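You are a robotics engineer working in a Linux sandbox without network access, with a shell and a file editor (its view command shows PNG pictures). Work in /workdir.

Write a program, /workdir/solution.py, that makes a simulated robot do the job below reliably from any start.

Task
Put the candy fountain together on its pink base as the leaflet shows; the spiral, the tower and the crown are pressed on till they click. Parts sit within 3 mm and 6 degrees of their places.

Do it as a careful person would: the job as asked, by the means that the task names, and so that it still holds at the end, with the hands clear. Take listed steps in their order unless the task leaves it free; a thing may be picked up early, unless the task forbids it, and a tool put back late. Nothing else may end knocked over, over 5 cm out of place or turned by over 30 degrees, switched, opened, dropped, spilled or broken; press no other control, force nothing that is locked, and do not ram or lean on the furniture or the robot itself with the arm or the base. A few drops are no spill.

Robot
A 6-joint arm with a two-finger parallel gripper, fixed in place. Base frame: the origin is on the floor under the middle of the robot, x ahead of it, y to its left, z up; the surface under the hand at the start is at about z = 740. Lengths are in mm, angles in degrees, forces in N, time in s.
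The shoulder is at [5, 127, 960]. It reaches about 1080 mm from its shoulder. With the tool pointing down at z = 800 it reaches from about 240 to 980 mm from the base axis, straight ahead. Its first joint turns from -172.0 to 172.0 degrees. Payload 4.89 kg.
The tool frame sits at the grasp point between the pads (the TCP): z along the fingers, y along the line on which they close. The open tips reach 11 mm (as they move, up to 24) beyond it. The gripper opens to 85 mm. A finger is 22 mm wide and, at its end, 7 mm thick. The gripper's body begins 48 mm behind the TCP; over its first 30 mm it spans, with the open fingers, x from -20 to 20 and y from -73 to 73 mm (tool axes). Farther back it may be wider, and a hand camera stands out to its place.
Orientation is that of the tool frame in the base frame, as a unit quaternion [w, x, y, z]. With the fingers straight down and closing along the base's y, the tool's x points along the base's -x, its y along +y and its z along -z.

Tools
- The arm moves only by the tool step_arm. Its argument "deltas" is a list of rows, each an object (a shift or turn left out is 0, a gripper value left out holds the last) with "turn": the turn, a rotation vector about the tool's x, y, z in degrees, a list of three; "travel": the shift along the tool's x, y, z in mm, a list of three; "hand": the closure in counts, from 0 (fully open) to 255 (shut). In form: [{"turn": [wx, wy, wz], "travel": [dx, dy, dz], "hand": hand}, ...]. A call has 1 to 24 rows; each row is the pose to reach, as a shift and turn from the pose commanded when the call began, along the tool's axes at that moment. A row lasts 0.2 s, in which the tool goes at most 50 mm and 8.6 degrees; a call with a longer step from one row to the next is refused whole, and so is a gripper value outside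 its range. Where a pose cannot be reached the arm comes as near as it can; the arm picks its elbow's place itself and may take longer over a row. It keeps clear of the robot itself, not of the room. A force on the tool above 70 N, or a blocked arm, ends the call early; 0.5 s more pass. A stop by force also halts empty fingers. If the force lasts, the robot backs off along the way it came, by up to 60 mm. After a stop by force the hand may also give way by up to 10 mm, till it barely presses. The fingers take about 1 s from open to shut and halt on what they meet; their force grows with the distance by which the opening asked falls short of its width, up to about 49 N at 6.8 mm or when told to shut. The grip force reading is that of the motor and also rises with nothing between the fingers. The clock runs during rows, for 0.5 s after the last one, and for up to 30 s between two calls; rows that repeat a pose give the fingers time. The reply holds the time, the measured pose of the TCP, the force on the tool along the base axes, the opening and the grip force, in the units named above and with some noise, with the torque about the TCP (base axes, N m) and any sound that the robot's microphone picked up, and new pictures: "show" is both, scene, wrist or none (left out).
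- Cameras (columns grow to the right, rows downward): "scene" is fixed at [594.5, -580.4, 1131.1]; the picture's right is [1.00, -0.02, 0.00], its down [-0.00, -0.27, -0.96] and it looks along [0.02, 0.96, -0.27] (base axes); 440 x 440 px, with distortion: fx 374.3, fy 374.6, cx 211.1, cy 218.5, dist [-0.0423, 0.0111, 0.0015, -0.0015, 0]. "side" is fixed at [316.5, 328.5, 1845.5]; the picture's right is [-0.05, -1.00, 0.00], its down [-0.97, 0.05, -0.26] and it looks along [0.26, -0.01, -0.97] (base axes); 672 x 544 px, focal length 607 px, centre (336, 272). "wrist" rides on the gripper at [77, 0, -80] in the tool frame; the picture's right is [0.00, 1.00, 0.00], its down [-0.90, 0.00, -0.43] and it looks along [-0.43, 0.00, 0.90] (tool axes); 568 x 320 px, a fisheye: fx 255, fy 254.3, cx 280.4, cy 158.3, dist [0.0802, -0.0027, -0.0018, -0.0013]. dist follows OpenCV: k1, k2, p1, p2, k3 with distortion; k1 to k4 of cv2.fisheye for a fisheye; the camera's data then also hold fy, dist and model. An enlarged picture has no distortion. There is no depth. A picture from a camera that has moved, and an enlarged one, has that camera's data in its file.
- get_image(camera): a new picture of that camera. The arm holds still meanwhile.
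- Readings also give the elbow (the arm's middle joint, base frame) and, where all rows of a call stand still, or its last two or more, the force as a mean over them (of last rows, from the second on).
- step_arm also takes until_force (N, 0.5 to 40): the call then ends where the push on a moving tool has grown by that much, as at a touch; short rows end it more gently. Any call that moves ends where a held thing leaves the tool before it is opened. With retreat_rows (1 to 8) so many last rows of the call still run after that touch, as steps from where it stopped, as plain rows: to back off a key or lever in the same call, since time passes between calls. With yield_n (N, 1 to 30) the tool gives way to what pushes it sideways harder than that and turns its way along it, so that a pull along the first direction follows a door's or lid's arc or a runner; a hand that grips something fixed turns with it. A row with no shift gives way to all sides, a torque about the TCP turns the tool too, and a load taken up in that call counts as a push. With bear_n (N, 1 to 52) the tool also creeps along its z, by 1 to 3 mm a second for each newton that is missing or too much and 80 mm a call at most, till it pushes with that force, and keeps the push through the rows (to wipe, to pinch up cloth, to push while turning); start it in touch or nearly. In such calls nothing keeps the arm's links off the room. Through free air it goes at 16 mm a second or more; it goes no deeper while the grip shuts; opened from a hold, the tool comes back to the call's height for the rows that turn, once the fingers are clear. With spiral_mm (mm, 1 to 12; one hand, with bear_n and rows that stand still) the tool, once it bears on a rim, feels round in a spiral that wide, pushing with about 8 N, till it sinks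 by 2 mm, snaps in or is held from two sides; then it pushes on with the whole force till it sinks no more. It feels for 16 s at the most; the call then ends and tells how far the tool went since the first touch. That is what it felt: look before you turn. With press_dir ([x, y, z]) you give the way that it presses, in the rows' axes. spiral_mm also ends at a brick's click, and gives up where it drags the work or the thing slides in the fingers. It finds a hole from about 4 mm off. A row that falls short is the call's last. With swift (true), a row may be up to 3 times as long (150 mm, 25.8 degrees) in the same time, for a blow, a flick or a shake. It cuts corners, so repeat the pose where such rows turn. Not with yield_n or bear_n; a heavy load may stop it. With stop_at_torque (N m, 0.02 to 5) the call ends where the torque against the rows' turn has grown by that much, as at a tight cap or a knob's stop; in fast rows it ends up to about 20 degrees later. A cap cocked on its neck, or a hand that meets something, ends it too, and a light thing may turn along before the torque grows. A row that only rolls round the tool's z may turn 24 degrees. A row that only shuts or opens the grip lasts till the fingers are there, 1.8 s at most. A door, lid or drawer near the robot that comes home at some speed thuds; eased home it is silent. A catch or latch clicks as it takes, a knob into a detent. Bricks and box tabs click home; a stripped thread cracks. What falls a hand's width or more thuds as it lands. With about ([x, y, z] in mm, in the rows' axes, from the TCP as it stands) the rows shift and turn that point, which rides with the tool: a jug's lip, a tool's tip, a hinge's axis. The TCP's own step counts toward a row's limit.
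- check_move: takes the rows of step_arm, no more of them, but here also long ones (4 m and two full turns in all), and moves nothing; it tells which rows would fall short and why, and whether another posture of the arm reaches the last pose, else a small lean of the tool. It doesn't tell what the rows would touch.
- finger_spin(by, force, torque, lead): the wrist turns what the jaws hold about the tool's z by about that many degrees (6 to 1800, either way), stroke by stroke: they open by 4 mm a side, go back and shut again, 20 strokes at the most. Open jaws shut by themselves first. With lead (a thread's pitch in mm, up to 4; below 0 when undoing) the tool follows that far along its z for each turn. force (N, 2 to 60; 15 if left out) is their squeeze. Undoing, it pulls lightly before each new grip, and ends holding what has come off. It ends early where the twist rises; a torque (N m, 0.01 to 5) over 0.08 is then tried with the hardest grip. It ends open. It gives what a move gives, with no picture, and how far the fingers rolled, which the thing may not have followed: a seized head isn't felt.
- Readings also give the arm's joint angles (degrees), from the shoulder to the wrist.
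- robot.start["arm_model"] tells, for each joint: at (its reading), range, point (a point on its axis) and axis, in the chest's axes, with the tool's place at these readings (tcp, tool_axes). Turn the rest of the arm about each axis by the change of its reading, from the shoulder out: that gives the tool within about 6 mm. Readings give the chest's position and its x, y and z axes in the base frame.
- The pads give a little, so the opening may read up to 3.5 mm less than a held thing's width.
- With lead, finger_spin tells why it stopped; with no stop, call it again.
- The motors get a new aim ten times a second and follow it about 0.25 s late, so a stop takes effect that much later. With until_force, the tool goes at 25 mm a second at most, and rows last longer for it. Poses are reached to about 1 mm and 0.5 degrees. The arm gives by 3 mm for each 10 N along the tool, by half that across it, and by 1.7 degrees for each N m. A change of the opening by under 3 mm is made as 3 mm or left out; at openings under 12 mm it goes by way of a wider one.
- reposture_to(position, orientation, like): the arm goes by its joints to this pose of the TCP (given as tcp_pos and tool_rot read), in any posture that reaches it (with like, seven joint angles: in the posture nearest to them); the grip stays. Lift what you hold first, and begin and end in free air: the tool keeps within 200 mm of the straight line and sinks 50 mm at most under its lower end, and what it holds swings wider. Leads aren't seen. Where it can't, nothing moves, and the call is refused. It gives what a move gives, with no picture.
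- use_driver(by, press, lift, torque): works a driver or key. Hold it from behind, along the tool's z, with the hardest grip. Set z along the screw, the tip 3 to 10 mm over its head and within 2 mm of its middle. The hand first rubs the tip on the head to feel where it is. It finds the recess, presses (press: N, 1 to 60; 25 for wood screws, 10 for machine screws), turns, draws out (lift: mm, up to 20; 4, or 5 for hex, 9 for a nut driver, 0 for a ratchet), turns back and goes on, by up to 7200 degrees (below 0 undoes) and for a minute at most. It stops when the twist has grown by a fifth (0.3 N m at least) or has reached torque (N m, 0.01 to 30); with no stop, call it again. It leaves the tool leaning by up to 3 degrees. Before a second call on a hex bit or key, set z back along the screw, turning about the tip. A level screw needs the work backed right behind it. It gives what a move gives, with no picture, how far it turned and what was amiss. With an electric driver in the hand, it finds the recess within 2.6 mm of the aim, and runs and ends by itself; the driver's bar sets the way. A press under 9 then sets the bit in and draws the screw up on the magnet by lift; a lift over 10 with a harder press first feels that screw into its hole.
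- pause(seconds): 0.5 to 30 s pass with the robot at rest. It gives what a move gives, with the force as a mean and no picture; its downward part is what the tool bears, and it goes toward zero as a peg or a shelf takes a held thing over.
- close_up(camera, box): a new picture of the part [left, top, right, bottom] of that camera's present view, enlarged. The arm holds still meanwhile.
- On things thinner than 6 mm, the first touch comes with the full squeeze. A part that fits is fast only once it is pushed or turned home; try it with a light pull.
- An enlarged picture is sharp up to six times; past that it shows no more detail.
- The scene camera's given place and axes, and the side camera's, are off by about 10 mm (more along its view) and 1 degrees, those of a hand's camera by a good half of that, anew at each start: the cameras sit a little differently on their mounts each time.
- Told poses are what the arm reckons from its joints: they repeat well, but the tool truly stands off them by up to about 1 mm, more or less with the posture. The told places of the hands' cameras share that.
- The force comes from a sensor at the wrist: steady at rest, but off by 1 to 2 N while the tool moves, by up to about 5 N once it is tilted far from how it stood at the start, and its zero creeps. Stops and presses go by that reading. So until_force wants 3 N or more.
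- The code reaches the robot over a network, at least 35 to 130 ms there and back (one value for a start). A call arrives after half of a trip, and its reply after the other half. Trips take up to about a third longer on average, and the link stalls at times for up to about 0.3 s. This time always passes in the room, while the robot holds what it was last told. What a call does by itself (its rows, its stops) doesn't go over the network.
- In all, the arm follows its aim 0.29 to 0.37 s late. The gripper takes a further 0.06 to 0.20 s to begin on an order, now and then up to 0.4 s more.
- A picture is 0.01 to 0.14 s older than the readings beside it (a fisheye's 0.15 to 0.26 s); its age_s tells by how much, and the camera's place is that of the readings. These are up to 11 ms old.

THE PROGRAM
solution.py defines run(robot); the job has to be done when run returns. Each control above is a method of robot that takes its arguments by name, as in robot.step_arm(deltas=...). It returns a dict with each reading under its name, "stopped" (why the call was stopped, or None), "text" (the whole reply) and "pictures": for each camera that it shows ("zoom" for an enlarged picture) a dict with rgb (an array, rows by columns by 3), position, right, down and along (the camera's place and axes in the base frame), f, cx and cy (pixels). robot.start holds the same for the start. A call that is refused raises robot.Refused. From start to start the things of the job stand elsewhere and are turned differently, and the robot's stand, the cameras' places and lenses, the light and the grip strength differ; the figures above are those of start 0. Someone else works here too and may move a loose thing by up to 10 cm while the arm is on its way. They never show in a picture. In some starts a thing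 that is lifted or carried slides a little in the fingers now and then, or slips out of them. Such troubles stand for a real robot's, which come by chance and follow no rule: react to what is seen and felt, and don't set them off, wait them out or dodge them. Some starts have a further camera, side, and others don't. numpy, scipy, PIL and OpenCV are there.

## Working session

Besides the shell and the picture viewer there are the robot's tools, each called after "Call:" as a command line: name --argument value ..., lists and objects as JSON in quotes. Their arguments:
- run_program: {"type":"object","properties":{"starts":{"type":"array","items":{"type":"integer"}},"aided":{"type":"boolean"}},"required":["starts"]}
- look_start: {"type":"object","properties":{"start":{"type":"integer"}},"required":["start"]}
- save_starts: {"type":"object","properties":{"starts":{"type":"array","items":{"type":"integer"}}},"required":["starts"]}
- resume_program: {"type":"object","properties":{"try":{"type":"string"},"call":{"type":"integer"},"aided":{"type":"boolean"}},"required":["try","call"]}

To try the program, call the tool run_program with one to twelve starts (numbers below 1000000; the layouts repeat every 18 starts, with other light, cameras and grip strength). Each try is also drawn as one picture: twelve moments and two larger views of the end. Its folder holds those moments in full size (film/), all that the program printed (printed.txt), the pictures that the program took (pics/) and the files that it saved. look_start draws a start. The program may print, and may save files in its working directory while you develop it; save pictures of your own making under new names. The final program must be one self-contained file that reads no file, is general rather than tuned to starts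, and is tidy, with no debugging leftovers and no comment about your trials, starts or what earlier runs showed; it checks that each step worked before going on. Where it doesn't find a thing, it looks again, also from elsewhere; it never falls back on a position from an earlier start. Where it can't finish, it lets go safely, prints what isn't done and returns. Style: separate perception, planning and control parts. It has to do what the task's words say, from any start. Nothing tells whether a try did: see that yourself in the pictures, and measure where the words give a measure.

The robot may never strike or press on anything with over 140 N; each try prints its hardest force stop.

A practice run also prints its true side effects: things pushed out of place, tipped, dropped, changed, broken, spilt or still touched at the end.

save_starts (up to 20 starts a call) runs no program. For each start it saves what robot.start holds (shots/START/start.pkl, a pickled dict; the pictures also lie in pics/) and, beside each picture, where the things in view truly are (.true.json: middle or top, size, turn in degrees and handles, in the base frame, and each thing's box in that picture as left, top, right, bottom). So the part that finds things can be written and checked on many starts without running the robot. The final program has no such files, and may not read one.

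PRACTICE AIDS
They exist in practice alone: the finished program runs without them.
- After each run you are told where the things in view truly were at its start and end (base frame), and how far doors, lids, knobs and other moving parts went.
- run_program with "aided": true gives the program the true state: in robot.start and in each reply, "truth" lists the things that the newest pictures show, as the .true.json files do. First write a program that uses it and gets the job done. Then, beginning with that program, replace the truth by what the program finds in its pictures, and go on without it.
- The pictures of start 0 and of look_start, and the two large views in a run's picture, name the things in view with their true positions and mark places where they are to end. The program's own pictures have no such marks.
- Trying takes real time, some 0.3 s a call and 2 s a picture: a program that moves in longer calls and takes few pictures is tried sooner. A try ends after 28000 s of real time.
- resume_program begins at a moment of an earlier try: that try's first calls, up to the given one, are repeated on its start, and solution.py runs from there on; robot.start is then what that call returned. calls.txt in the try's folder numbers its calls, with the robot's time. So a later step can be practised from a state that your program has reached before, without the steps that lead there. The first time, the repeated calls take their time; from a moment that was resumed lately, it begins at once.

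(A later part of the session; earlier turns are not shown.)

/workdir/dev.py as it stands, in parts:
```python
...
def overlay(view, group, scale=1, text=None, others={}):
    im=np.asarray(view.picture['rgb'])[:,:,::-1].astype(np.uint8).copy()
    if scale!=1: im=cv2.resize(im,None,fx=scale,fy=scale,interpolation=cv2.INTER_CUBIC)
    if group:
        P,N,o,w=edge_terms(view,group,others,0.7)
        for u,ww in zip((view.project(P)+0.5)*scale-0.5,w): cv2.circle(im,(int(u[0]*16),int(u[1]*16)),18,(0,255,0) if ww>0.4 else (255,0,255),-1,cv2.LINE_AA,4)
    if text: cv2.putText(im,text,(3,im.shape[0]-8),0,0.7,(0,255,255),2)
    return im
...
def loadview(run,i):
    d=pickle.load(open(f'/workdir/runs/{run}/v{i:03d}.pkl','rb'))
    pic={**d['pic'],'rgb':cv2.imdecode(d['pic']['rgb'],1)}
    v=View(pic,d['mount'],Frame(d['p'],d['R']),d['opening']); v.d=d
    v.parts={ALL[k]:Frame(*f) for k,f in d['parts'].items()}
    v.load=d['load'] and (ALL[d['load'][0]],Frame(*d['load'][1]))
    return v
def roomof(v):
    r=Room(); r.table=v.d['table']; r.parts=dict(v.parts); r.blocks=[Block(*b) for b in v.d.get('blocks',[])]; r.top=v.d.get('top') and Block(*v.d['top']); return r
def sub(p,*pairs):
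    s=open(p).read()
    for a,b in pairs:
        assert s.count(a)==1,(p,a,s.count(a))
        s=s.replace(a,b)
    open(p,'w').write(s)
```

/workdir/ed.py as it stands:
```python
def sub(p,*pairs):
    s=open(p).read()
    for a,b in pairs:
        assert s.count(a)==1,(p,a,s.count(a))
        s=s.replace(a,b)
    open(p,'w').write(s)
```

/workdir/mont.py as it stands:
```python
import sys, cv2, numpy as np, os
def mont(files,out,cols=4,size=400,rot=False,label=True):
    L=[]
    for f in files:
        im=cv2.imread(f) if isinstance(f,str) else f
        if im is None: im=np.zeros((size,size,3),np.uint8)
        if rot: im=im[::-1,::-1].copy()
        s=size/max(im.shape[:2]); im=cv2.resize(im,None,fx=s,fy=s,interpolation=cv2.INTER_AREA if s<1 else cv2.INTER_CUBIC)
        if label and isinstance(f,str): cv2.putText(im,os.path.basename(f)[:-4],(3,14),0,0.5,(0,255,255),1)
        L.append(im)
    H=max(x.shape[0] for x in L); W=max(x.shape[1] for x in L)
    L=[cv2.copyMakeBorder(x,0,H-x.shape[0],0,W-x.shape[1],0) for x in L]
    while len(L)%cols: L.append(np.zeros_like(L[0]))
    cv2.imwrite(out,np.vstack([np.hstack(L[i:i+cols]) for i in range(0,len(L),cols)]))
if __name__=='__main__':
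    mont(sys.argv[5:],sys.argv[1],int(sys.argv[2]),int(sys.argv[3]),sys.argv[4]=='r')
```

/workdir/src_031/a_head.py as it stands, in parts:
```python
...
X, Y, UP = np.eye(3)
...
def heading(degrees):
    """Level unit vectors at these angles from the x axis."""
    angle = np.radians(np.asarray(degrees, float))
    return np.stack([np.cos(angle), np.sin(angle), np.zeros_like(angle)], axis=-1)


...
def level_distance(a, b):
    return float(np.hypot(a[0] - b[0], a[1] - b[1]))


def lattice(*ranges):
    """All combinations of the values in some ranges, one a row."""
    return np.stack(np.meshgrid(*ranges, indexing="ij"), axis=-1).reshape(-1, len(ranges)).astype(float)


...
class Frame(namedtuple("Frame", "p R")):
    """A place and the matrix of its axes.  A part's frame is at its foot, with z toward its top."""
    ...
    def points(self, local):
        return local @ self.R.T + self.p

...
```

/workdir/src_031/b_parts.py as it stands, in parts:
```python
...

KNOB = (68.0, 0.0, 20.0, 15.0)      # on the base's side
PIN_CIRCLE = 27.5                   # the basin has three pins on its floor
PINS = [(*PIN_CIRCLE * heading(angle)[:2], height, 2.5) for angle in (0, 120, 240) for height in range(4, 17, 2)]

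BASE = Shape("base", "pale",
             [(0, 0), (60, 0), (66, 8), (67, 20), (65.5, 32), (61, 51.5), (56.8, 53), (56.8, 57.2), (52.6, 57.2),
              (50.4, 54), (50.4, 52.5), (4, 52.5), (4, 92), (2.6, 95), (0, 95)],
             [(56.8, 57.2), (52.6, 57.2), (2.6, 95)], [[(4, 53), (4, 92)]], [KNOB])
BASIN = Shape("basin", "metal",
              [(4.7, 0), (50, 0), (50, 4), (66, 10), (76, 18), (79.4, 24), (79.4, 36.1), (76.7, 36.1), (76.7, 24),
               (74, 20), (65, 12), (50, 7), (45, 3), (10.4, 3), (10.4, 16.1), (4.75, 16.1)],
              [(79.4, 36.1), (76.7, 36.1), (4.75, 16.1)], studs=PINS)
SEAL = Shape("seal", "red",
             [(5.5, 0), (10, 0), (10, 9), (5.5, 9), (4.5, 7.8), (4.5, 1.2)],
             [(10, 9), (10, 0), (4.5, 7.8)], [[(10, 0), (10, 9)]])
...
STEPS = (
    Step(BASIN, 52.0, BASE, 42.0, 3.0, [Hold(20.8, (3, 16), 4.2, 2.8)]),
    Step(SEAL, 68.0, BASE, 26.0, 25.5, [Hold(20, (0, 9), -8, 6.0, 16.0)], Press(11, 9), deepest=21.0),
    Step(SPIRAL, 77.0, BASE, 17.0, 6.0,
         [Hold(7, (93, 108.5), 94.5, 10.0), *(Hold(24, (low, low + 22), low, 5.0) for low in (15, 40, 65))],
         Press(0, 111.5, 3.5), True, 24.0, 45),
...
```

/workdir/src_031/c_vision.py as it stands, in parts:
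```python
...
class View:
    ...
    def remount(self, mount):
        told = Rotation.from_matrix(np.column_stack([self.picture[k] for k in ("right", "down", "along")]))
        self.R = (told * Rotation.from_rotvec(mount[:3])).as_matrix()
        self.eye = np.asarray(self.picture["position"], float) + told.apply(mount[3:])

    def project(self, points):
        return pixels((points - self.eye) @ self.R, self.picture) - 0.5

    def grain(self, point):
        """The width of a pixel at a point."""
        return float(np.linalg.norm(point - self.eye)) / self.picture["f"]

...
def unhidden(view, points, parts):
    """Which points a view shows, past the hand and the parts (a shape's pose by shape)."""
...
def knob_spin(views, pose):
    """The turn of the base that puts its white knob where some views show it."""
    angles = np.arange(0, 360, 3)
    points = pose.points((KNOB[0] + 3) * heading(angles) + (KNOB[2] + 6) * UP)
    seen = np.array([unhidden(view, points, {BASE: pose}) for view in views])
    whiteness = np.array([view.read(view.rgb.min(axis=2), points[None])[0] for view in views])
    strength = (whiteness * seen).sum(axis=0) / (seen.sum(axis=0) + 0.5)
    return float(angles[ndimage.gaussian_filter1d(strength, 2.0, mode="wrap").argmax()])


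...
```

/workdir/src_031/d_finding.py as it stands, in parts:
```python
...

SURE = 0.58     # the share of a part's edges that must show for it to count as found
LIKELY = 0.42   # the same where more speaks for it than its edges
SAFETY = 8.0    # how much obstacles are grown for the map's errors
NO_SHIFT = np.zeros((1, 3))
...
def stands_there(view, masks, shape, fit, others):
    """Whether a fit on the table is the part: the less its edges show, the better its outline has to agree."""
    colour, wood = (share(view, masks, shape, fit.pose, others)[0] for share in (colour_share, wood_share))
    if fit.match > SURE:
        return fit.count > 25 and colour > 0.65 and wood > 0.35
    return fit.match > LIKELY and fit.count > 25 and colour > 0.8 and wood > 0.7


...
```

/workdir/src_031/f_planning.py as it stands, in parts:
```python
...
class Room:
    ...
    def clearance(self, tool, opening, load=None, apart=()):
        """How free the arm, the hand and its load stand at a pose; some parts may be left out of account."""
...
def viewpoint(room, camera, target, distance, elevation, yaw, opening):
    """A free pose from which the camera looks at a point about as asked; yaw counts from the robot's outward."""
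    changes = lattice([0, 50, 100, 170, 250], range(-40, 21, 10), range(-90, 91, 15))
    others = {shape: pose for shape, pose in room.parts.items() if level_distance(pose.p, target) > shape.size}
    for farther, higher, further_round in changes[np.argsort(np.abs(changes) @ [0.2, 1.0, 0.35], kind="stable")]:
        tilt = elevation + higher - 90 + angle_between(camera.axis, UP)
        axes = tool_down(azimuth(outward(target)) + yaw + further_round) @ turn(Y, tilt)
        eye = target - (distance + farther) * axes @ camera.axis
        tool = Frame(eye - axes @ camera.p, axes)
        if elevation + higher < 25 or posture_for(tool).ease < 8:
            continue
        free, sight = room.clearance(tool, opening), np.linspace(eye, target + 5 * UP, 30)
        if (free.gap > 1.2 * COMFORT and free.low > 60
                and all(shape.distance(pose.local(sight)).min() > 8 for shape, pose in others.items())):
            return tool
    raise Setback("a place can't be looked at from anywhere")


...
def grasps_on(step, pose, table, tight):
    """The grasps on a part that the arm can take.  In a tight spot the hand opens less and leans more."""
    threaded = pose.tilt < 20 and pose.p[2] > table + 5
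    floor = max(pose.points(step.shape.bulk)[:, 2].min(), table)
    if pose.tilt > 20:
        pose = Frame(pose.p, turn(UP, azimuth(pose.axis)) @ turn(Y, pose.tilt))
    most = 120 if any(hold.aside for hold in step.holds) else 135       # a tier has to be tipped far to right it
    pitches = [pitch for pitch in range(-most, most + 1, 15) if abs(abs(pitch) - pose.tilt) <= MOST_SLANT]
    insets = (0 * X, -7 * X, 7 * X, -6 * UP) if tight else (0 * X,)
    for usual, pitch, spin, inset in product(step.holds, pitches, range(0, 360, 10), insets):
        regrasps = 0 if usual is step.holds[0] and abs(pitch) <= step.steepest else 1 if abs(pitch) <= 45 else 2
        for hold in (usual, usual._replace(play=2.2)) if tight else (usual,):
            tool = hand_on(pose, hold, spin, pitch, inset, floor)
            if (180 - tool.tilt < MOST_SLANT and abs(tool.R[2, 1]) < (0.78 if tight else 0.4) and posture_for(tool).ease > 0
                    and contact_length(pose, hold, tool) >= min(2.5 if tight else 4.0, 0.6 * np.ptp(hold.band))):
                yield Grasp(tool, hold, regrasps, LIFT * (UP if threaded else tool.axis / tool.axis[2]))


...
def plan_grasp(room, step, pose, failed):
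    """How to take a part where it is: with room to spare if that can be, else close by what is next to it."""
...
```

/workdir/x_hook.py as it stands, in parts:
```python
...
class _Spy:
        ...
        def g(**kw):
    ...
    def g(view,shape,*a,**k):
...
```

Call:
run_program --starts '[241,243,244,245,246,249]' --aided true

```text
start 241: the program ran to its end; ended at 1127 s after 578 calls; force stops 0; side effects: none; picture: runs/032_start241/film.png
truly, at the start (base frame, mm): fountain base middle [355.0, 479.0, 787.0], turned 46.0 degrees; fountain basin middle [474.0, 615.0, 758.0], turned 135.0 degrees; spindle seal middle [490.0, 395.0, 744.0], turned 131.0 degrees; large tier middle [620.0, 469.0, 756.0], turned -94.0 degrees; medium tier middle [725.0, 279.0, 754.0], turned 172.0 degrees; small tier middle [814.0, 383.0, 753.0], turned 62.0 degrees; spiral guide middle [790.0, 181.0, 748.0], turned 116.0 degrees; spiral feeder middle [231.0, 611.0, 808.0], turned -75.0 degrees; fountain tower middle [399.0, 770.0, 765.0], turned 119.0 degrees; fountain crown middle [907.0, 208.0, 756.0], turned -90.0 degrees
truly, at the end (base frame, mm): fountain base middle [356.0, 479.0, 787.0], turned 46.0 degrees; fountain basin middle [352.0, 482.0, 810.0], turned 126.0 degrees; spindle seal middle [353.0, 482.0, 813.0], turned 75.0 degrees; large tier middle [352.0, 482.0, 841.0], turned -62.0 degrees; medium tier middle [352.0, 482.0, 869.0], turned -143.0 degrees; small tier middle [352.0, 481.0, 894.0], turned 103.0 degrees; spiral guide middle [352.0, 482.0, 924.0], turned 70.0 degrees; spiral feeder middle [353.0, 482.0, 873.0], turned -123.0 degrees; fountain tower middle [352.0, 482.0, 859.0], turned 119.0 degrees; fountain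 crown middle [352.0, 482.0, 930.0], turned -59.0 degrees; drying peg middle [231.0, 611.0, 753.0], turned -75.0 degrees
Basin: it slipped out of the fingers.
Basin: it slipped out of the fingers.
Seal: it slipped out of the fingers.
Spiral: it slipped out of the fingers.
Tower: it slipped out of the fingers.
Tower: it slipped out of the fingers.
Tower: it is gone from the fingers.
Large tier: it slipped out of the fingers.
Medium tier: it slipped out of the fingers.
Small tier: it slipped out of the fingers.
Guide: it slipped out of the fingers.
Crown: it slipped out of the fingers.
The fountain is put together.

start 243: the program ran to its end; ended at 997 s after 548 calls; force stops 0; side effects: none; picture: runs/032_start243/film.png
truly, at the start (base frame, mm): fountain base middle [589.0, 372.0, 787.0], turned -43.0 degrees; fountain basin middle [429.0, 497.0, 758.0], turned 45.0 degrees; spindle seal middle [238.0, 511.0, 744.0], turned 171.0 degrees; large tier middle [737.0, 289.0, 756.0], turned -132.0 degrees; medium tier middle [613.0, 173.0, 754.0], turned 167.0 degrees; small tier middle [860.0, 119.0, 753.0], turned -20.0 degrees; spiral guide middle [729.0, 129.0, 748.0], turned 110.0 degrees; spiral feeder middle [299.0, 609.0, 808.0], turned -39.0 degrees; fountain tower middle [399.0, 699.0, 765.0], turned 143.0 degrees; fountain crown middle [697.0, 28.0, 756.0], turned -55.0 degrees; drying peg middle [299.0, 609.0, 753.0], turned -39.0 degrees
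truly, at the end (base frame, mm): fountain base middle [589.0, 372.0, 787.0], turned -43.0 degrees; fountain basin middle [591.0, 375.0, 810.0], turned 0.0 degrees; spindle seal middle [592.0, 375.0, 813.0], turned 136.0 degrees; large tier middle [592.0, 375.0, 841.0], turned -119.0 degrees; medium tier middle [591.0, 375.0, 869.0], turned -174.0 degrees; small tier middle [591.0, 375.0, 894.0], turned 22.0 degrees; spiral guide middle [592.0, 375.0, 924.0], turned -18.0 degrees; spiral feeder middle [592.0, 375.0, 873.0], turned 64.0 degrees; fountain tower middle [591.0, 375.0, 859.0], turned -20.0 degrees; fountain crown middle [591.0, 375.0, 930.0], turned 62.0 degrees; leaflet middle [804.0, 513.0, 873.0], turned -48.0 degrees
Basin: it is no longer where it was.
Basin: it slipped out of the fingers.
Seal: it slipped out of the fingers.
Spiral: it slipped out of the fingers.
Tower: it slipped out of the fingers.
Large tier: it slipped out of the fingers.
Medium tier: it slipped out of the fingers.
Small tier: it slipped out of the fingers.
Guide: it slipped out of the fingers.
Crown: it slipped out of the fingers.
The fountain is put together.

start 244: the program ran to its end; ended at 356 s after 177 calls; force stops 0; side effects: none; picture: runs/032_start244/film.png
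truly, at the start (base frame, mm): fountain base middle [487.0, 451.0, 787.0], turned -135.0 degrees; fountain basin middle [343.0, 312.0, 758.0], turned -152.0 degrees; spindle seal middle [298.0, 635.0, 744.0], turned 145.0 degrees; large tier middle [648.0, 300.0, 756.0], turned 58.0 degrees; medium tier middle [712.0, 147.0, 754.0], turned 66.0 degrees; small tier middle [479.0, 202.0, 753.0], turned 95.0 degrees; spiral guide middle [611.0, 97.0, 748.0], turned 54.0 degrees; spiral feeder middle [268.0, 459.0, 808.0], turned -32.0 degrees; fountain tower middle [444.0, 749.0, 765.0], turned -142.0 degrees; fountain crown middle [670.0, -5.0, 756.0], turned 130.0 degrees; drying peg middle [268.0, 459.0, 753.0], turned -32.0 degrees
truly, at the end (base frame, mm): fountain base middle [488.0, 451.0, 787.0], turned -135.0 degrees; fountain basin middle [491.0, 448.0, 810.0], turned -161.0 degrees; spindle seal middle [419.0, 490.0, 744.0], turned 6.0 degrees; large tier middle [648.0, 300.0, 756.0], turned 58.0 degrees; medium tier middle [712.0, 147.0, 754.0], turned 66.0 degrees; small tier middle [479.0, 202.0, 753.0], turned 95.0 degrees; spiral guide middle [611.0, 97.0, 748.0], turned 54.0 degrees; spiral feeder middle [268.0, 459.0, 808.0], turned -32.0 degrees; fountain tower middle [444.0, 749.0, 765.0], turned -142.0 degrees; fountain crown middle [670.0, -5.0, 756.0], turned 130.0 degrees; drying peg middle [268.0, 459.0, 753.0], turned -32.0 degrees; leaflet middle [726.0, 563.0, 873.0], turned -45.0 degrees
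Basin: it slipped out of the fingers.
Seal: it slipped out of the fingers.
Seal: the fingers can't get at it.
Seal: the fingers can't get at it.
Seal: the fingers can't get at it.
Seal: the fingers met something on their way to it.
Seal: the fingers can't get at it.
Seal: the fingers can't get at it.
Seal: the fingers can't get at it.
Seal: the fingers can't get at it.
Seal: the fingers met something on their way to it.
Seal: the fingers can't get at it.
Seal: the fingers met something on their way to it.
Seal: the fingers can't get at it.
Seal: the fingers can't get at it.
Seal: the fingers can't get at it.
Seal: the fingers can't get at it.
Not done, and not on the fountain: seal, spiral, tower, large tier, medium tier, small tier, guide, crown

start 245: the program ran to its end; ended at 1220 s after 630 calls; force stops 0; side effects: none; picture: runs/032_start245/film.png
truly, at the start (base frame, mm): fountain base middle [574.0, 507.0, 787.0], turned -47.0 degrees; fountain basin middle [380.0, 584.0, 758.0], turned -165.0 degrees; spindle seal middle [229.0, 641.0, 744.0], turned 126.0 degrees; large tier middle [791.0, 431.0, 756.0], turned -29.0 degrees; medium tier middle [649.0, 358.0, 754.0], turned -36.0 degrees; small tier middle [803.0, 152.0, 753.0], turned -155.0 degrees; spiral guide middle [486.0, 401.0, 748.0], turned 58.0 degrees; spiral feeder middle [311.0, 743.0, 808.0], turned -44.0 degrees; fountain tower middle [315.0, 861.0, 765.0], turned 39.0 degrees; fountain crown middle [876.0, 295.0, 756.0], turned -56.0 degrees
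truly, at the end (base frame, mm): fountain base middle [574.0, 507.0, 787.0], turned -47.0 degrees; fountain basin middle [576.0, 510.0, 810.0], turned -177.0 degrees; spindle seal middle [578.0, 510.0, 813.0], turned 87.0 degrees; large tier middle [576.0, 511.0, 841.0], turned -30.0 degrees; medium tier middle [576.0, 510.0, 869.0], turned -130.0 degrees; small tier middle [576.0, 510.0, 894.0], turned -119.0 degrees; spiral guide middle [700.0, 369.0, 756.0], turned -170.0 degrees; spiral feeder middle [577.0, 510.0, 873.0], turned 118.0 degrees; fountain tower middle [576.0, 510.0, 859.0], turned 42.0 degrees; fountain crown middle [876.0, 295.0, 756.0], turned -56.0 degrees; leaflet middle [749.0, 784.0, 873.0], turned -44.0 degrees
Basin: it slipped out of the fingers.
Seal: it slipped out of the fingers.
Spiral: it slipped out of the fingers.
Spiral: it is no longer where it was.
Spiral: it is no longer where it was.
Spiral: it is no longer where it was.
Spiral: it is no longer where it was.
Tower: it slipped out of the fingers.
Large tier: it slipped out of the fingers.
Medium tier: it slipped out of the fingers.
Small tier: it slipped out of the fingers.
Guide: it slipped out of the fingers.
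Guide: it is no longer where it was.
Guide: it is no longer where it was.
Guide: it is no longer where it was.
Guide: it is no longer where it was.
Guide: it is no longer where it was.
Guide: it is no longer where it was.
Guide: it is no longer where it was.
Guide: it is no longer where it was.
Guide: it is no longer where it was.
Not done, and not on the fountain: guide, crown

start 246: the program ran to its end; ended at 118 s after 75 calls; force stops 0; side effects: none; picture: runs/032_start246/film.png
truly, at the start (base frame, mm): fountain base middle [589.0, 385.0, 787.0], turned -149.0 degrees; fountain basin middle [481.0, 570.0, 758.0], turned -40.0 degrees; spindle seal middle [520.0, 252.0, 744.0], turned -53.0 degrees; large tier middle [764.0, 290.0, 756.0], turned -53.0 degrees; medium tier middle [654.0, 212.0, 754.0], turned -44.0 degrees; small tier middle [795.0, 86.0, 753.0], turned 160.0 degrees; spiral guide middle [699.0, 112.0, 748.0], turned -122.0 degrees; spiral feeder middle [389.0, 674.0, 808.0], turned -26.0 degrees; fountain tower middle [323.0, 449.0, 765.0], turned 111.0 degrees; fountain crown middle [860.0, 172.0, 756.0], turned 129.0 degrees; drying peg middle [389.0, 674.0, 753.0], turned -26.0 degrees
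truly, at the end (base frame, mm): fountain base middle [589.0, 385.0, 787.0], turned -149.0 degrees; fountain basin middle [514.0, 515.0, 758.0], turned -51.0 degrees; spindle seal middle [520.0, 252.0, 744.0], turned -53.0 degrees; large tier middle [764.0, 290.0, 756.0], turned -53.0 degrees; medium tier middle [654.0, 212.0, 754.0], turned -44.0 degrees; small tier middle [795.0, 86.0, 753.0], turned 160.0 degrees; spiral guide middle [699.0, 112.0, 748.0], turned -122.0 degrees; spiral feeder middle [389.0, 674.0, 808.0], turned -26.0 degrees; fountain tower middle [323.0, 449.0, 765.0], turned 111.0 degrees; fountain crown middle [860.0, 172.0, 756.0], turned 129.0 degrees; drying peg middle [389.0, 674.0, 753.0], turned -26.0 degrees; leaflet middle [851.0, 535.0, 873.0], turned -56.0 degrees
Basin: it slipped out of the fingers.
Basin: a place can't be looked at from anywhere.
Basin: a place can't be looked at from anywhere.
Basin: a place can't be looked at from anywhere.
Basin: a place can't be looked at from anywhere.
Basin: a place can't be looked at from anywhere.
Basin: a place can't be looked at from anywhere.
Basin: a place can't be looked at from anywhere.
Basin: a place can't be looked at from anywhere.
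Basin: a place can't be looked at from anywhere.
Basin: a place can't be looked at from anywhere.
Basin: a place can't be looked at from anywhere.
Basin: a place can't be looked at from anywhere.
Basin: a place can't be looked at from anywhere.
Basin: a place can't be looked at from anywhere.
Basin: a place can't be looked at from anywhere.
Not done, and not on the fountain: basin, seal, spiral, tower, large tier, medium tier, small tier, guide, crown

start 249: the program ran to its end; ended at 984 s after 528 calls; force stops 0; side effects: none; picture: runs/032_start249/film.png
truly, at the start (base frame, mm): fountain base middle [552.0, 423.0, 787.0], turned -50.0 degrees; fountain basin middle [450.0, 602.0, 758.0], turned -51.0 degrees; spindle seal middle [445.0, 361.0, 744.0], turned 141.0 degrees; large tier middle [669.0, 298.0, 756.0], turned -20.0 degrees; medium tier middle [742.0, 51.0, 754.0], turned -58.0 degrees; small tier middle [511.0, 236.0, 753.0], turned -75.0 degrees; spiral guide middle [812.0, 200.0, 748.0], turned -77.0 degrees; spiral feeder middle [249.0, 589.0, 808.0], turned -42.0 degrees; fountain tower middle [345.0, 389.0, 765.0], turned -178.0 degrees; fountain crown middle [885.0, 312.0, 756.0], turned 87.0 degrees; drying peg middle [249.0, 589.0, 753.0], turned -42.0 degrees
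truly, at the end (base frame, mm): fountain base middle [552.0, 423.0, 787.0], turned -50.0 degrees; fountain basin middle [556.0, 426.0, 810.0], turned -66.0 degrees; spindle seal middle [556.0, 426.0, 813.0], turned 144.0 degrees; large tier middle [557.0, 425.0, 841.0], turned 140.0 degrees; medium tier middle [557.0, 426.0, 869.0], turned -20.0 degrees; small tier middle [557.0, 426.0, 894.0], turned -42.0 degrees; spiral guide middle [556.0, 426.0, 924.0], turned -32.0 degrees; spiral feeder middle [555.0, 426.0, 873.0], turned -78.0 degrees; fountain tower middle [556.0, 426.0, 859.0], turned 90.0 degrees; fountain crown middle [556.0, 426.0, 930.0], turned 124.0 degrees; leaflet middle [758.0, 653.0, 873.0], turned -46.0 degrees
Basin: it slipped out of the fingers.
Seal: it slipped out of the fingers.
Spiral: it slipped out of the fingers.
Tower: it slipped out of the fingers.
Large tier: it slipped out of the fingers.
Medium tier: it slipped out of the fingers.
Small tier: it slipped out of the fingers.
Guide: it slipped out of the fingers.
Crown: it slipped out of the fingers.
The fountain is put together.
```

```bash
cd /workdir && tail -32 runs/032_start246/log.txt | cut -c1-220 | head -24; echo ------; grep -n "do seal" runs/032_start244/log.txt; sed -n '/do seal/,$p' runs/032_start244/log.txt | cut -c1-220 | head -60
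```

```text
[ 75   118s] recover basin
[ 75   118s] locate basin
[ 75   118s] !! SETBACK in locate a place can't be looked at from anywhere
[ 75   118s] recover basin
[ 75   118s] locate basin
[ 75   118s] !! SETBACK in locate a place can't be looked at from anywhere
[ 75   118s] recover basin
[ 75   118s] locate basin
[ 75   118s] !! SETBACK in locate a place can't be looked at from anywhere
[ 75   118s] recover basin
[ 75   118s] locate basin
[ 75   118s] !! SETBACK in locate a place can't be looked at from anywhere
[ 75   118s] recover basin
[ 75   118s] locate basin
[ 75   118s] !! SETBACK in locate a place can't be looked at from anywhere
[ 75   118s] recover basin
[ 75   118s] locate basin
[ 75   118s] !! SETBACK in locate a place can't be looked at from anywhere
[ 75   118s] recover basin
[ 75   118s] locate basin
[ 75   118s] !! SETBACK in locate a place can't be looked at from anywhere
[ 75   118s] recover basin
[ 75   118s] locate basin
[ 75   118s] !! SETBACK in locate a place can't be looked at from anywhere
------
68:[110   178s] do seal
[110   178s] do seal
[110   178s] locate seal
[112   182s]   v52 fit_resting seal m=0.95 n=65 [298.  636.3 741. ] tilt 0.1  err [-0.   1.3  1.5] tt 0
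[112   182s] take seal
[112   182s]   grasp w20 play6.0 re0 pitch 0 slant 0 gap 71.8 [298.  636.2 766.9] 0.2s
[115   186s]   v53 fit_resting seal m=0.94 n=65 [298.1 636.3 741. ] tilt 0.1  err [0.1 1.3 1.5] tt 0
[117   191s]    arm 207 [298.5 636.2 767.4] F [0.3 0.1 0.7] o 17.7 
[118   192s]    arm 207 [298.5 636.2 767.5] F [0.4 0.2 0.2] o 17.7 
[119   194s] put_on seal
[120   196s]   route 8 nodes 0.1s min ease/gap/low [55.1 12.3 63.7] to [490.1 448.8 874.5]
[121   200s]    arm  [425.5 511.4 903.8] F [0.1 0.3 0.7] o 24.9 heard: thud
[121   200s]   ## DROPPED seal row 10 [425.4 511.3 877.3]
[122   201s]    arm 207 [425.5 511.4 903.8] F [0.5 0.2 0.4] o 15.9 
[122   201s] !! SETBACK in put_on it slipped out of the fingers
[122   201s] recover seal
[123   201s]   v54 fit_held seal m=0.13 n=42 [425.2 511.  877. ] tilt 0.1 slid [ 0.3 -0.1  0.3] 0.1deg err [  6.2  21.  137.5] tt 180
[124   203s] locate seal
[127   206s]   v55 fit_resting seal m=0.14 n=65 [431.9 510.2 742.7] tilt 0.0  err [12.9 20.2  3.2] tt 180
[127   206s]   stands False colour 0.02 wood 0.71
[127   206s] scan [425.4 511.3 745.5]
[130   207s]   v57 fit_resting seal m=0.94 n=65 [419.5 490.7 740.9] tilt 0.2  err [0.5 0.7 1.4] tt 180
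[130   207s] take seal
[130   207s] !! SETBACK in take the fingers can't get at it
[130   207s] recover seal
[130   207s] locate seal
[132   218s]   v58 fit_resting seal m=0.94 n=65 [419.6 490.7 741. ] tilt 0.1  err [0.6 0.7 1.5] tt 180
[132   218s] take seal
[132   218s] !! SETBACK in take the fingers can't get at it
[132   218s] recover seal
[132   218s] locate seal
[134   227s]   v59 fit_resting seal m=0.93 n=65 [419.5 490.4 740.9] tilt 0.0  err [0.5 0.4 1.4] tt 180
[134   227s] take seal
[134   227s] !! SETBACK in take the fingers can't get at it
[134   227s] recover seal
[134   227s] locate seal
[136   235s]   v60 fit_resting seal m=0.93 n=65 [419.6 490.9 740.9] tilt 0.0  err [0.6 0.9 1.4] tt 180
[136   235s] take seal
[136   235s]   grasp w20 play2.2 re0 pitch 0 slant 0 gap -0.9 [413.  493.3 766.9] 2.2s
[137   239s]   route 10 nodes 0.1s min ease/gap/low [54.3  0.1 56.7] to [413.  493.2 821.9]
[139   244s]   v61 fit_resting seal m=0.95 n=65 [419.3 490.6 740.8] tilt 0.0  err [0.3 0.6 1.3] tt 180
[140   246s]    arm {'until_force': 4.0} [412.1 493.8 810.2] F [-1.3  0.9 -0.3] o 24.0 stopped in row 6: TOUCH
[141   248s] !! SETBACK in take the fingers met something on their way to it
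[141   248s] recover seal
[141   248s] locate seal
[141   248s]   route 10 nodes 0.1s min ease/gap/low [54.5 -0.7 80.8] to [408.9 475.7 867. ]
[144   254s]   v62 fit_resting seal m=0.94 n=65 [419.4 490.7 741. ] tilt 0.0  err [0.4 0.7 1.5] tt 180
[144   254s] take seal
[144   254s] !! SETBACK in take the fingers can't get at it
[144   254s] recover seal
[144   254s] locate seal
[146   262s]   v63 fit_resting seal m=0.93 n=65 [419.8 490.5 741. ] tilt 0.0  err [0.8 0.5 1.5] tt 180
[146   262s] take seal
[146   262s] !! SETBACK in take the fingers can't get at it
[146   262s] recover seal
[146   262s] locate seal
[148   271s]   v64 fit_resting seal m=0.94 n=65 [419.4 490.7 740.9] tilt 0.0  err [0.4 0.7 1.4] tt 180
[148   271s] take seal
[148   271s] !! SETBACK in take the fingers can't get at it
[148   271s] recover seal
[148   271s] locate seal
```

```bash
cd /workdir && sed -n '/do spiral/,/do tower/p' runs/032_start245/log.txt | cut -c1-200 | head -70; echo -----; sed -n '/do guide/,$p' runs/032_start245/log.txt | cut -c1-200 | head -60
```

```text
[148   258s] do spiral
[148   258s] locate spiral
[150   262s]   v60 fit_resting spiral m=0.71 n=144 [311.3 742.3 754.1] tilt 0.1  err [ 0.4 -0.6  1.9] tt 0
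[150   262s] take spiral
[150   262s]   grasp w7 play10.0 re0 pitch 0 slant 0 gap 59.1 [311.4 742.4 873.1] 0.9s
[153   266s]   v61 fit_resting spiral m=0.74 n=138 [311.9 742.3 754.1] tilt 0.1  err [ 0.8 -0.6  1.9] tt 0
[155   272s]    arm 255 [312.1 742.4 872.9] F [-0.1 -0.1  0. ] o 6.6 
[156   273s]    arm 255 [312.  742.4 872.9] F [-0.5 -0.3  0.2] o 6.6 
[157   275s] put_on spiral
[158   279s]   ## DROPPED spiral row 10 [402.3 662.5 794.8]
[159   280s]    arm 255 [402.5 663.1 913.6] F [-0.4 -0.3 -0.5] o 0.0 
[159   280s] !! SETBACK in put_on it slipped out of the fingers
[159   280s] recover spiral
[160   281s]    arm 225 [402.5 663.1 913.6] F [-0.4  0.  -0.1] o 10.1 
[160   281s] locate spiral
[163   285s]   v62 fit_resting spiral m=0.07 n=137 [397.8 666.9 753.8] tilt 0.1  err [ 64.9 -44.1  47.6] tt 79
[163   285s]   stands False colour 0.00 wood 1.00
[163   285s] scan [402.4 662.8 808.8]
[166   287s]   v64 fit_resting spiral m=0.54 n=202 [379.7 681.1 756.1] tilt 88.3  err [ 1.2  2.2 -4.2] tt 79
[166   287s]   stands True colour 1.00 wood 0.98
[166   287s] take spiral
[166   287s]   grasp w24 play5.0 re2 pitch 90 slant 0 gap 11.1 [358.5 696.1 767.2] 0.7s
[169   297s]   v65 fit_resting spiral m=0.40 n=196 [379.6 683.5 753.4] tilt 89.5  err [-1.6  0.5 -8.1] tt 79
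[169   297s]   stands False colour 1.00 wood 0.95
[169   297s] !! SETBACK in take it is no longer where it was
[169   297s] recover spiral
[169   297s] locate spiral
[172   304s]   v66 fit_resting spiral m=0.52 n=203 [376.7 684.8 754.5] tilt 89.5  err [-1.7  6.2 -7. ] tt 79
[172   304s]   stands True colour 1.00 wood 0.95
[172   304s] take spiral
[172   304s]   grasp w24 play5.0 re2 pitch 90 slant 0 gap 6.8 [355.6 699.9 767.2] 0.8s
[175   312s]   v67 fit_resting spiral m=0.42 n=193 [380.4 683.  754.1] tilt 89.6  err [-1.  -0.4 -7.4] tt 79
[175   312s]   stands False colour 0.97 wood 1.00
[175   312s] !! SETBACK in take it is no longer where it was
[175   312s] recover spiral
[175   312s] locate spiral
[179   321s]   v68 fit_resting spiral m=0.50 n=203 [377.  685.  753.5] tilt 89.5  err [-1.4  6.3 -8. ] tt 79
[179   321s]   stands True colour 1.00 wood 0.95
[179   321s] take spiral
[179   321s]   grasp w24 play5.0 re2 pitch 135 slant 45 gap 14.8 [372.4 688.3 767.4] 1.3s
[183   330s]   v69 fit_resting spiral m=0.41 n=206 [375.1 685.8 754.6] tilt 89.6  err [-5.8  3.4 -7. ] tt 79
[183   330s]   stands False colour 1.00 wood 0.93
[183   330s] !! SETBACK in take it is no longer where it was
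[183   330s] recover spiral
[183   330s] locate spiral
[187   339s]   v70 fit_resting spiral m=0.50 n=203 [377.1 685.2 753.3] tilt 89.4  err [-1.5  6.4 -8.1] tt 79
[187   339s]   stands True colour 1.00 wood 0.95
[187   339s] take spiral
[187   339s]   grasp w24 play5.0 re2 pitch 105 slant 15 gap 7.8 [361.2 696.4 768.7] 1.5s
[190   347s]   v71 fit_resting spiral m=0.50 n=203 [377.6 684.3 752.4] tilt 89.2  err [-3.8  1.  -8.7] tt 79
[190   347s]   stands True colour 1.00 wood 0.99
[192   353s]    arm 255 [361.  694.1 768.4] F [-0.1  0.   1.3] o 23.1 
[193   354s]    arm 255 [361.  694.1 768.4] F [ 0.1 -0.3  1.5] o 23.1 
[194   356s] set_down spiral
[196   359s]   v72 fit_held spiral m=0.61 n=180 [453.9 669.6 778.3] tilt 79.6 slid [  5.1  -0.1 -19.2] 10.5deg err [-5.  -0.4  0.4] tt 79
[197   363s]    arm {'until_force': 4.0} [435.6 670.1 764.9] F [ 0.1 -0.5  1. ] o 23.1 stopped in row 15: TOUCH
[199   367s] locate spiral
[202   373s]   v73 fit_resting spiral m=0.81 n=199 [460.9 668.1 753.5] tilt 89.4  err [ 0.1 -0.9  2.1] tt 90
[202   373s] take spiral
[202   373s]   grasp w24 play5.0 re1 pitch 45 slant 45 gap 23.2 [396.  668.1 767.4] 0.2s
[204   379s]   ~truth moved spiral feeder [405.0, 669.0, 752.0] -> [460.0, 685.0, 752.0] 90
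[205   379s]   v74 fit_resting spiral m=0.20 n=132 [461.4 673.7 750.5] tilt 89.4  err [-54.2 -16.   -1. ] tt 90
[205   379s]   stands False colour 0.00 wood 0.73
[205   379s] !! SETBACK in take it is no longer where it was
[205   379s] recover spiral
[205   379s] locate spiral
[208   386s]   v75 fit_resting spiral m=0.15 n=207 [453.  675.9 752. ] tilt 89.9  err [-62.5 -14.6   0.1] tt 90
[208   386s]   stands False colour 0.12 wood 0.89
[208   386s] scan [405.1 668.1 753. ]
[211   387s]   v77 fit_resting spiral m=0.80 n=213 [516.4 688.2 751.5] tilt 89.9  err [ 0.7  0.2 -0.5] tt 90
-----
[461   871s] do guide
[461   871s] locate guide
[463   873s]   v142 fit_resting guide m=0.88 n=104 [486.3 401.1 740.8] tilt 0.1  err [0.3 0.1 0.8] tt 0
[463   873s] take guide
[463   873s]   grasp w32 play7.0 re0 pitch 0 slant 0 gap 20.2 [486.4 401.1 773. ] 0.2s
[466   877s]   v143 fit_resting guide m=0.89 n=104 [486.2 401.  740.8] tilt 0.1  err [0.2 0.  0.8] tt 0
[468   883s]    arm 255 [486.3 400.8 772.9] F [ 0.2 -0.4 -0.1] o 31.8 
[469   884s]    arm 255 [486.3 400.8 772.9] F [ 0.1 -0.3 -0.2] o 31.8 
[470   886s] put_on guide
[471   887s]   ## DROPPED guide row 2 [486.2 400.9 781. ]
[472   889s]    arm 255 [486.2 400.9 813.1] F [ 0.2 -0.6 -0.5] o 0.0 
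[472   889s] !! SETBACK in put_on it slipped out of the fingers
[472   889s] recover guide
[473   890s]    arm 225 [486.2 400.9 813.1] F [-0.1 -0.5 -0.8] o 10.1 
[473   890s] locate guide
[476   894s]   v144 fit_resting guide m=0.12 n=104 [490.9 404.9 744.1] tilt 0.1  err [ 19.9 -25.1   4.1] tt 180
[476   894s]   stands False colour 0.00 wood 0.83
[476   894s] scan [486.3 400.9 749. ]
[479   896s]   v146 fit_resting guide m=0.84 n=56 [471.1 430.4 756.4] tilt 179.8  err [0.  0.4 0.4] tt 180
[479   896s] take guide
[479   896s]   grasp w32 play7.0 re2 pitch 135 slant 45 gap 37.7 [465.3 426.9 767. ] 0.8s
[482   904s]   v147 fit_resting guide m=0.88 n=46 [471.4 430.3 756.5] tilt 179.9  err [0.4 0.3 0.5] tt 180
[484   910s]    arm 255 [465.4 426.3 767.1] F [ 0.2 -1.  -0.5] o 31.5 
[485   911s]    arm 255 [465.4 426.3 767.1] F [ 0.3 -1.1 -0.3] o 31.5 
[486   913s] set_down guide
[489   931s]   v148 fit_held guide m=0.96 n=33 [701.7 362.  782.3] tilt 89.7 slid [-0.2 -0.2 -0.3] 0.3deg err [ 0.3 -1.2 -0.7] tt 90
[490   935s]    arm {'until_force': 4.0} [703.2 352.3 764.4] F [1.4 0.5 2. ] o 31.5 stopped in row 14: TOUCH
[492   939s] locate guide
[496   948s]   v149 fit_resting guide m=0.82 n=46 [704.6 363.8 758.2] tilt 89.9  err [-0.6 -0.3  2.2] tt 90
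[496   948s] take guide
[496   948s]   grasp w32 play7.0 re1 pitch 45 slant 46 gap 5.2 [702.  388.2 772. ] 0.1s
[497   949s]   route 6 nodes 0.1s min ease/gap/low [ 4.9  7.2 56. ] to [703.  443.1 825.3]
[499   954s]   v150 fit_resting guide m=0.89 n=106 [705.  365.4 756. ] tilt 90.1  err [-0.3  1.3 -0.1] tt 90
[499   954s]   stands False colour 0.63 wood 1.00
[499   954s] !! SETBACK in take it is no longer where it was
[499   954s] recover guide
[499   954s] locate guide
[502   960s]   v151 fit_resting guide m=0.85 n=46 [705.1 363.9 756.8] tilt 90.0  err [-0.1 -0.2  0.8] tt 90
[502   960s] take guide
[502   960s]   grasp w32 play7.0 re1 pitch 45 slant 46 gap 5.4 [702.5 388.4 772. ] 0.1s
[503   962s]   route 15 nodes 0.1s min ease/gap/low [ 4.   7.5 56. ] to [703.6 443.3 825.3]
[506   969s]   v152 fit_resting guide m=0.94 n=104 [705.1 363.9 756.8] tilt 89.8  err [-0.1 -0.2  0.8] tt 90
[506   969s]   stands False colour 0.81 wood 0.20
[506   969s] !! SETBACK in take it is no longer where it was
[506   969s] recover guide
[506   969s] locate guide
[510   979s]   v153 fit_resting guide m=0.83 n=46 [705.1 364.3 756.6] tilt 90.0  err [-0.1  0.2  0.6] tt 90
[510   979s] take guide
[510   979s]   grasp w32 play7.0 re1 pitch 45 slant 46 gap 5.1 [702.5 388.7 772. ] 0.1s
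[511   980s]   route 6 nodes 0.1s min ease/gap/low [ 4.   7.3 56. ] to [703.5 443.6 825.3]
[513   985s]   v154 fit_resting guide m=0.89 n=106 [704.9 365.  756.2] tilt 90.2  err [-0.3  1.   0.2] tt 90
[513   985s]   stands False colour 0.60 wood 1.00
[513   985s] !! SETBACK in take it is no longer where it was
[513   985s] recover guide
[513   985s] locate guide
[516   991s]   v155 fit_resting guide m=0.84 n=46 [705.2 364.1 756.9] tilt 90.0  err [0.  0.1 0.9] tt 90
[516   991s] take guide
[516   991s]   grasp w32 play7.0 re1 pitch 45 slant 46 gap 5.3 [702.6 388.6 772. ] 0.1s
[517   992s]   route 15 nodes 0.1s min ease/gap/low [ 3.9  7.4 56. ] to [703.7 443.5 825.3]
[520  1000s]   v156 fit_resting guide m=0.94 n=104 [704.9 363.8 756.6] tilt 89.9  err [-0.3 -0.2  0.6] tt 90
```

```bash
cd /workdir && sed -n '/DROPPED/,$p' runs/032_start246/log.txt | cut -c1-200 | head -8; python3 - <<'E'
from dev import *
import collections
c=collections.Counter()
for f in glob.glob('shots/*/start.pkl'):
    d=pickle.load(open(f,'rb')); w=d['pictures']['wrist']; c[(w.get('model'),w['rgb'].shape,tuple(d['pictures']))]+=1
print(c)
v=loadview('032_start244',57); r=roomof(v); b=r.parts[BASE]
print('knob',b.points(np.array(KNOB[:3])),'base',b.p)
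ims=[overlay(loadview('032_start244',i),{}) for i in (56,58,61)]
cv2.imwrite('view/a.png',np.hstack([cv2.resize(i,(400,400)) for i in ims]))
E
```

```text
[ 73   115s]   ## DROPPED basin row 9 [545.1 458.7 849.9]
[ 74   116s]    arm 255 [544.4 458.4 878.6] F [-0.3  0.1  0.6] o 0.0 
[ 74   116s] !! SETBACK in put_on it slipped out of the fingers
[ 74   116s] recover basin
[ 75   118s]    arm 225 [544.4 458.4 878.6] F [-0.1 -0.1  0.8] o 10.0 
[ 75   118s] locate basin
[ 75   118s] !! SETBACK in locate a place can't be looked at from anywhere
[ 75   118s] recover basin
Counter({('fisheye', (320, 568, 3), ('scene', 'wrist', 'side')): 38})
knob [441.9  496.81 761.01] base [489.98 448.73 741.01]
```

View /workdir/view/a.png

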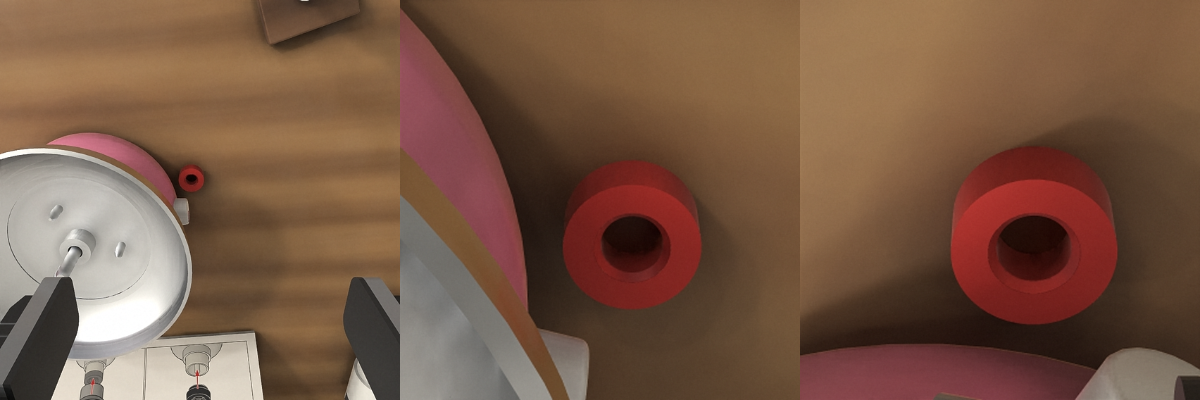

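```bash
cd /workdir && python3 - <<'E'
from dev import *
run='032_start244'
v=loadview(run,57); b=roomof(v).parts[BASE]; mount=v.d['mount']
ims=[]
for i in range(5,30):
    w=loadview(run,i); w.remount(mount)
    if w.picture.get('model')=='fisheye': continue
    k=b.points(np.array([[76,0,20.]]))
    if not unhidden(w,k,{BASE:b}).all() or level_distance(w.eye,b.p)>300 or w.grain(k[0])>0.7: continue
    im=overlay(w,{},scale=3)
    for x in (67,76):
        a=np.radians(np.arange(0,360,20)); P=b.points(np.column_stack([np.full(18,x),10*np.cos(a),20+10*np.sin(a)]))
        for u in (w.project(P)+0.5)*3-0.5: cv2.circle(im,(int(u[0]),int(u[1])),2,(0,255,0) if x>70 else (255,0,0),-1)
    c=((w.project(k)[0]+0.5)*3).astype(int); im=np.pad(im,((150,150),(150,150),(0,0)))[c[1]:c[1]+300,c[0]:c[0]+300]; ims.append(im)
print(len(ims)); cv2.imwrite('view/a.png',np.hstack(ims[:5]))
E
```

```text
10
```

View /workdir/view/a.png

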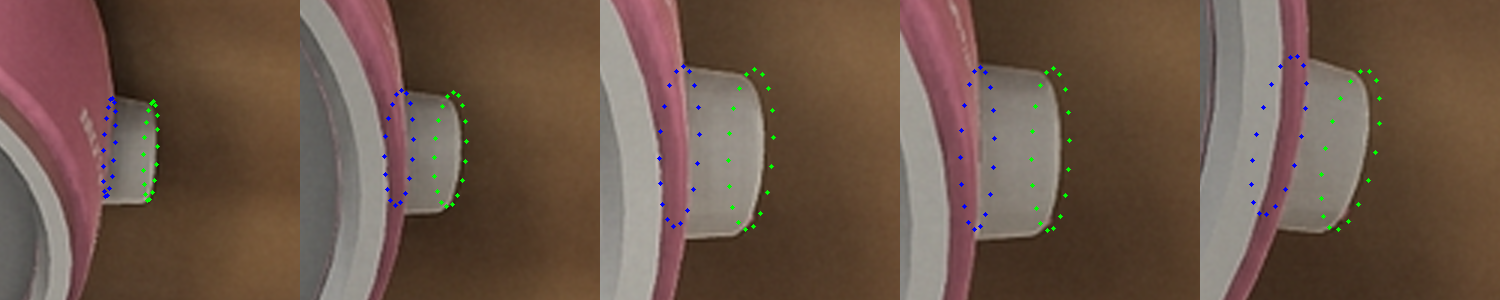

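```bash
cd /workdir && cat > /tmp/e.py <<'E'
from ed import sub
sub('src/b_parts.py',
('''KNOB = (68.0, 0.0, 20.0, 15.0)      # on the base's side
PIN_CIRCLE = 27.5                   # the basin has three pins on its floor
''','''KNOB_REACH, KNOB_HEIGHT = 71.0, 21.0    # the base has a knob on its side
KNOB = [(KNOB_REACH, y, KNOB_HEIGHT + z, 6.5) for y, z in [(0, 0), *6.5 * heading(range(0, 360, 30))[:, :2]]]
PIN_CIRCLE = 27.5                       # the basin has three pins on its floor
'''),
('[[(4, 53), (4, 92)]], [KNOB])','[[(4, 53), (4, 92)]], KNOB)'))
sub('src/c_vision.py',('(KNOB[0] + 3) * heading(angles) + (KNOB[2] + 6) * UP','KNOB_REACH * heading(angles) + (KNOB_HEIGHT + 5) * UP'))
sub('src/d_finding.py',
('''    if fit.match > SURE:
        return fit.count > 25 and colour > 0.65 and wood > 0.35
    return fit.match > LIKELY and fit.count > 25 and colour > 0.8 and wood > 0.7
''','''    return fit.count > 25 and any(fit.match > needs[0] and colour > needs[1] and wood >= needs[2]
                                  for needs in ((PLAIN, 0.5, 0.0), (SURE, 0.65, 0.35), (LIKELY, 0.8, 0.7)))
'''),
('''SURE = 0.58     # the share of a part's edges that must show for it to count as found
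LIKELY = 0.42   # the same where more speaks for it than its edges
''','''PLAIN = 0.8     # the share of a part's edges that shows where there is no doubt about it
SURE = 0.58     # the share that must show for it to count as found
LIKELY = 0.42   # the same where more speaks for it than its edges
'''))
sub('src/f_planning.py',
('''    others = {shape: pose for shape, pose in room.parts.items() if level_distance(pose.p, target) > shape.size}
''','''    others = {shape: pose for shape, pose in room.parts.items() if level_distance(pose.p, target) > shape.size + 10}
'''))
E
PYTHONPATH=. python3 /tmp/e.py && python3 - <<'E'
from dev import *
v=loadview('032_start244',58); r=roomof(v)
t=time.time(); g=plan_grasp(r,STEPS[1],r.parts[SEAL],[]); print(g.hold,g.regrasps,180-g.tool.tilt,r.clearance(g.tool,g.hold.width+2*g.hold.play,apart=[SEAL]),time.time()-t)
# coverage round the base
b=r.parts[BASE]
for step,rr in ((STEPS[1],77.5),(STEPS[7],83.5)):
  out=[]
  for az in range(0,360,15):
    r2=copy(r); r2.parts={k:p for k,p in r.parts.items() if k in (BASE,BASIN)}
    rad=rr+(9 if min(az,360-az)<10 else 0)
    pose=Frame(b.points(rad*heading(az)),np.eye(3)); r2.parts[step.shape]=pose
    try: g=plan_grasp(r2,step,pose,[]); out.append(f"{az}:{g.hold.play:.0f}/{180-g.tool.tilt:.0f}/{r2.clearance(g.tool,g.hold.width+2*g.hold.play,apart=[step.shape]).gap:.1f}")
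    except Setback: out.append(f"{az}:--")
  print(step.shape.name,*out)
E
```

```text
Hold(width=20, band=(0, 9), low=-8, play=6.0, ask=16.0, aside=0.0) 1 15.045467209618351 Clearance(ease=48.24979379656867, gap=np.float64(0.9147930865756138), low=np.float64(2.111622752593348)) 4.590907096862793
seal 0:2/0/-0.5 15:-- 30:6/15/-0.5 45:6/15/-0.5 60:6/15/-0.5 75:6/15/-0.6 90:6/15/-0.6 105:6/15/-0.7 120:6/15/-0.7 135:6/15/-0.7 150:6/15/-0.7 165:6/15/-0.6 180:6/15/-0.6 195:6/15/-0.6 210:6/15/-0.5 225:6/15/-0.5 240:6/15/-0.4 255:2/15/-0.4 270:6/15/-0.4 285:6/0/-1.0 300:6/15/-0.3 315:6/0/-1.0 330:6/15/-0.3 345:--
guide 0:7/15/5.5 15:7/0/-0.7 30:2/0/-0.4 45:7/45/4.4 60:7/60/4.1 75:7/45/4.4 90:7/0/-0.8 105:7/45/4.4 120:7/60/4.1 135:7/45/4.4 150:7/60/4.1 165:7/45/4.4 180:7/60/4.1 195:7/45/4.4 210:7/0/-0.9 225:7/0/-0.6 240:2/0/-0.5 255:7/0/-0.7 270:2/0/-0.4 285:7/0/-0.7 300:2/0/-0.4 315:7/0/-0.7 330:2/0/-0.5 345:7/0/-0.7
```

```bash
cd /workdir && cat > /tmp/e.py <<'E'
from ed import sub
sub('src/f_planning.py',
('insets = (0 * X, -7 * X, 7 * X, -6 * UP) if tight else (0 * X,)','insets = lattice([0, -7, 7, -12, 12], [0], [0, -5]) if tight else NO_SHIFT'))
E
PYTHONPATH=. python3 /tmp/e.py && cat > t25.py <<'E'
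from dev import *
v=loadview('032_start244',58); r=roomof(v)
t=time.time(); g=plan_grasp(r,STEPS[1],r.parts[SEAL],[]); print(g.hold,g.regrasps,180-g.tool.tilt,r.clearance(g.tool,g.hold.width+2*g.hold.play,apart=[SEAL]),time.time()-t)
b=r.parts[BASE]
for step,rr in ((STEPS[1],77.5),(STEPS[7],83.5)):
  out=[]; t=time.time()
  for az in (0,15,30,60,120,180,240,285,315,345):
    r2=copy(r); r2.parts={k:p for k,p in r.parts.items() if k in (BASE,BASIN)}
    rad=rr+(9 if min(az,360-az)<10 else 4 if min(az,360-az)<20 else 0)
    pose=Frame(b.points(rad*heading(az)),np.eye(3)); r2.parts[step.shape]=pose
    try: g=plan_grasp(r2,step,pose,[]); out.append(f"{az}:{g.hold.play:.0f}/{180-g.tool.tilt:.0f}/{r2.clearance(g.tool,g.hold.width+2*g.hold.play,apart=[step.shape]).gap:.1f}")
    except Setback: out.append(f"{az}:--")
  print(step.shape.name,*out,round(time.time()-t))
E
python3 t25.py
```

```text
Hold(width=20, band=(0, 9), low=-8, play=6.0, ask=16.0, aside=0.0) 1 15.045467209618351 Clearance(ease=48.2025606404068, gap=np.float64(5.7422249756908315), low=np.float64(2.111622752593348)) 6.222626447677612
seal 0:2/0/-0.5 15:6/0/-0.8 30:6/15/3.8 60:6/15/3.9 120:6/15/4.0 180:6/15/4.0 240:6/15/3.8 285:6/0/-1.0 315:6/0/-1.0 345:6/0/-0.8 41
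guide 0:7/15/5.5 15:7/60/4.4 30:2/0/-0.4 60:7/60/4.1 120:7/60/4.1 180:7/60/4.1 240:2/0/-0.5 285:7/0/-0.7 315:7/0/-0.7 345:7/60/4.4 24
```

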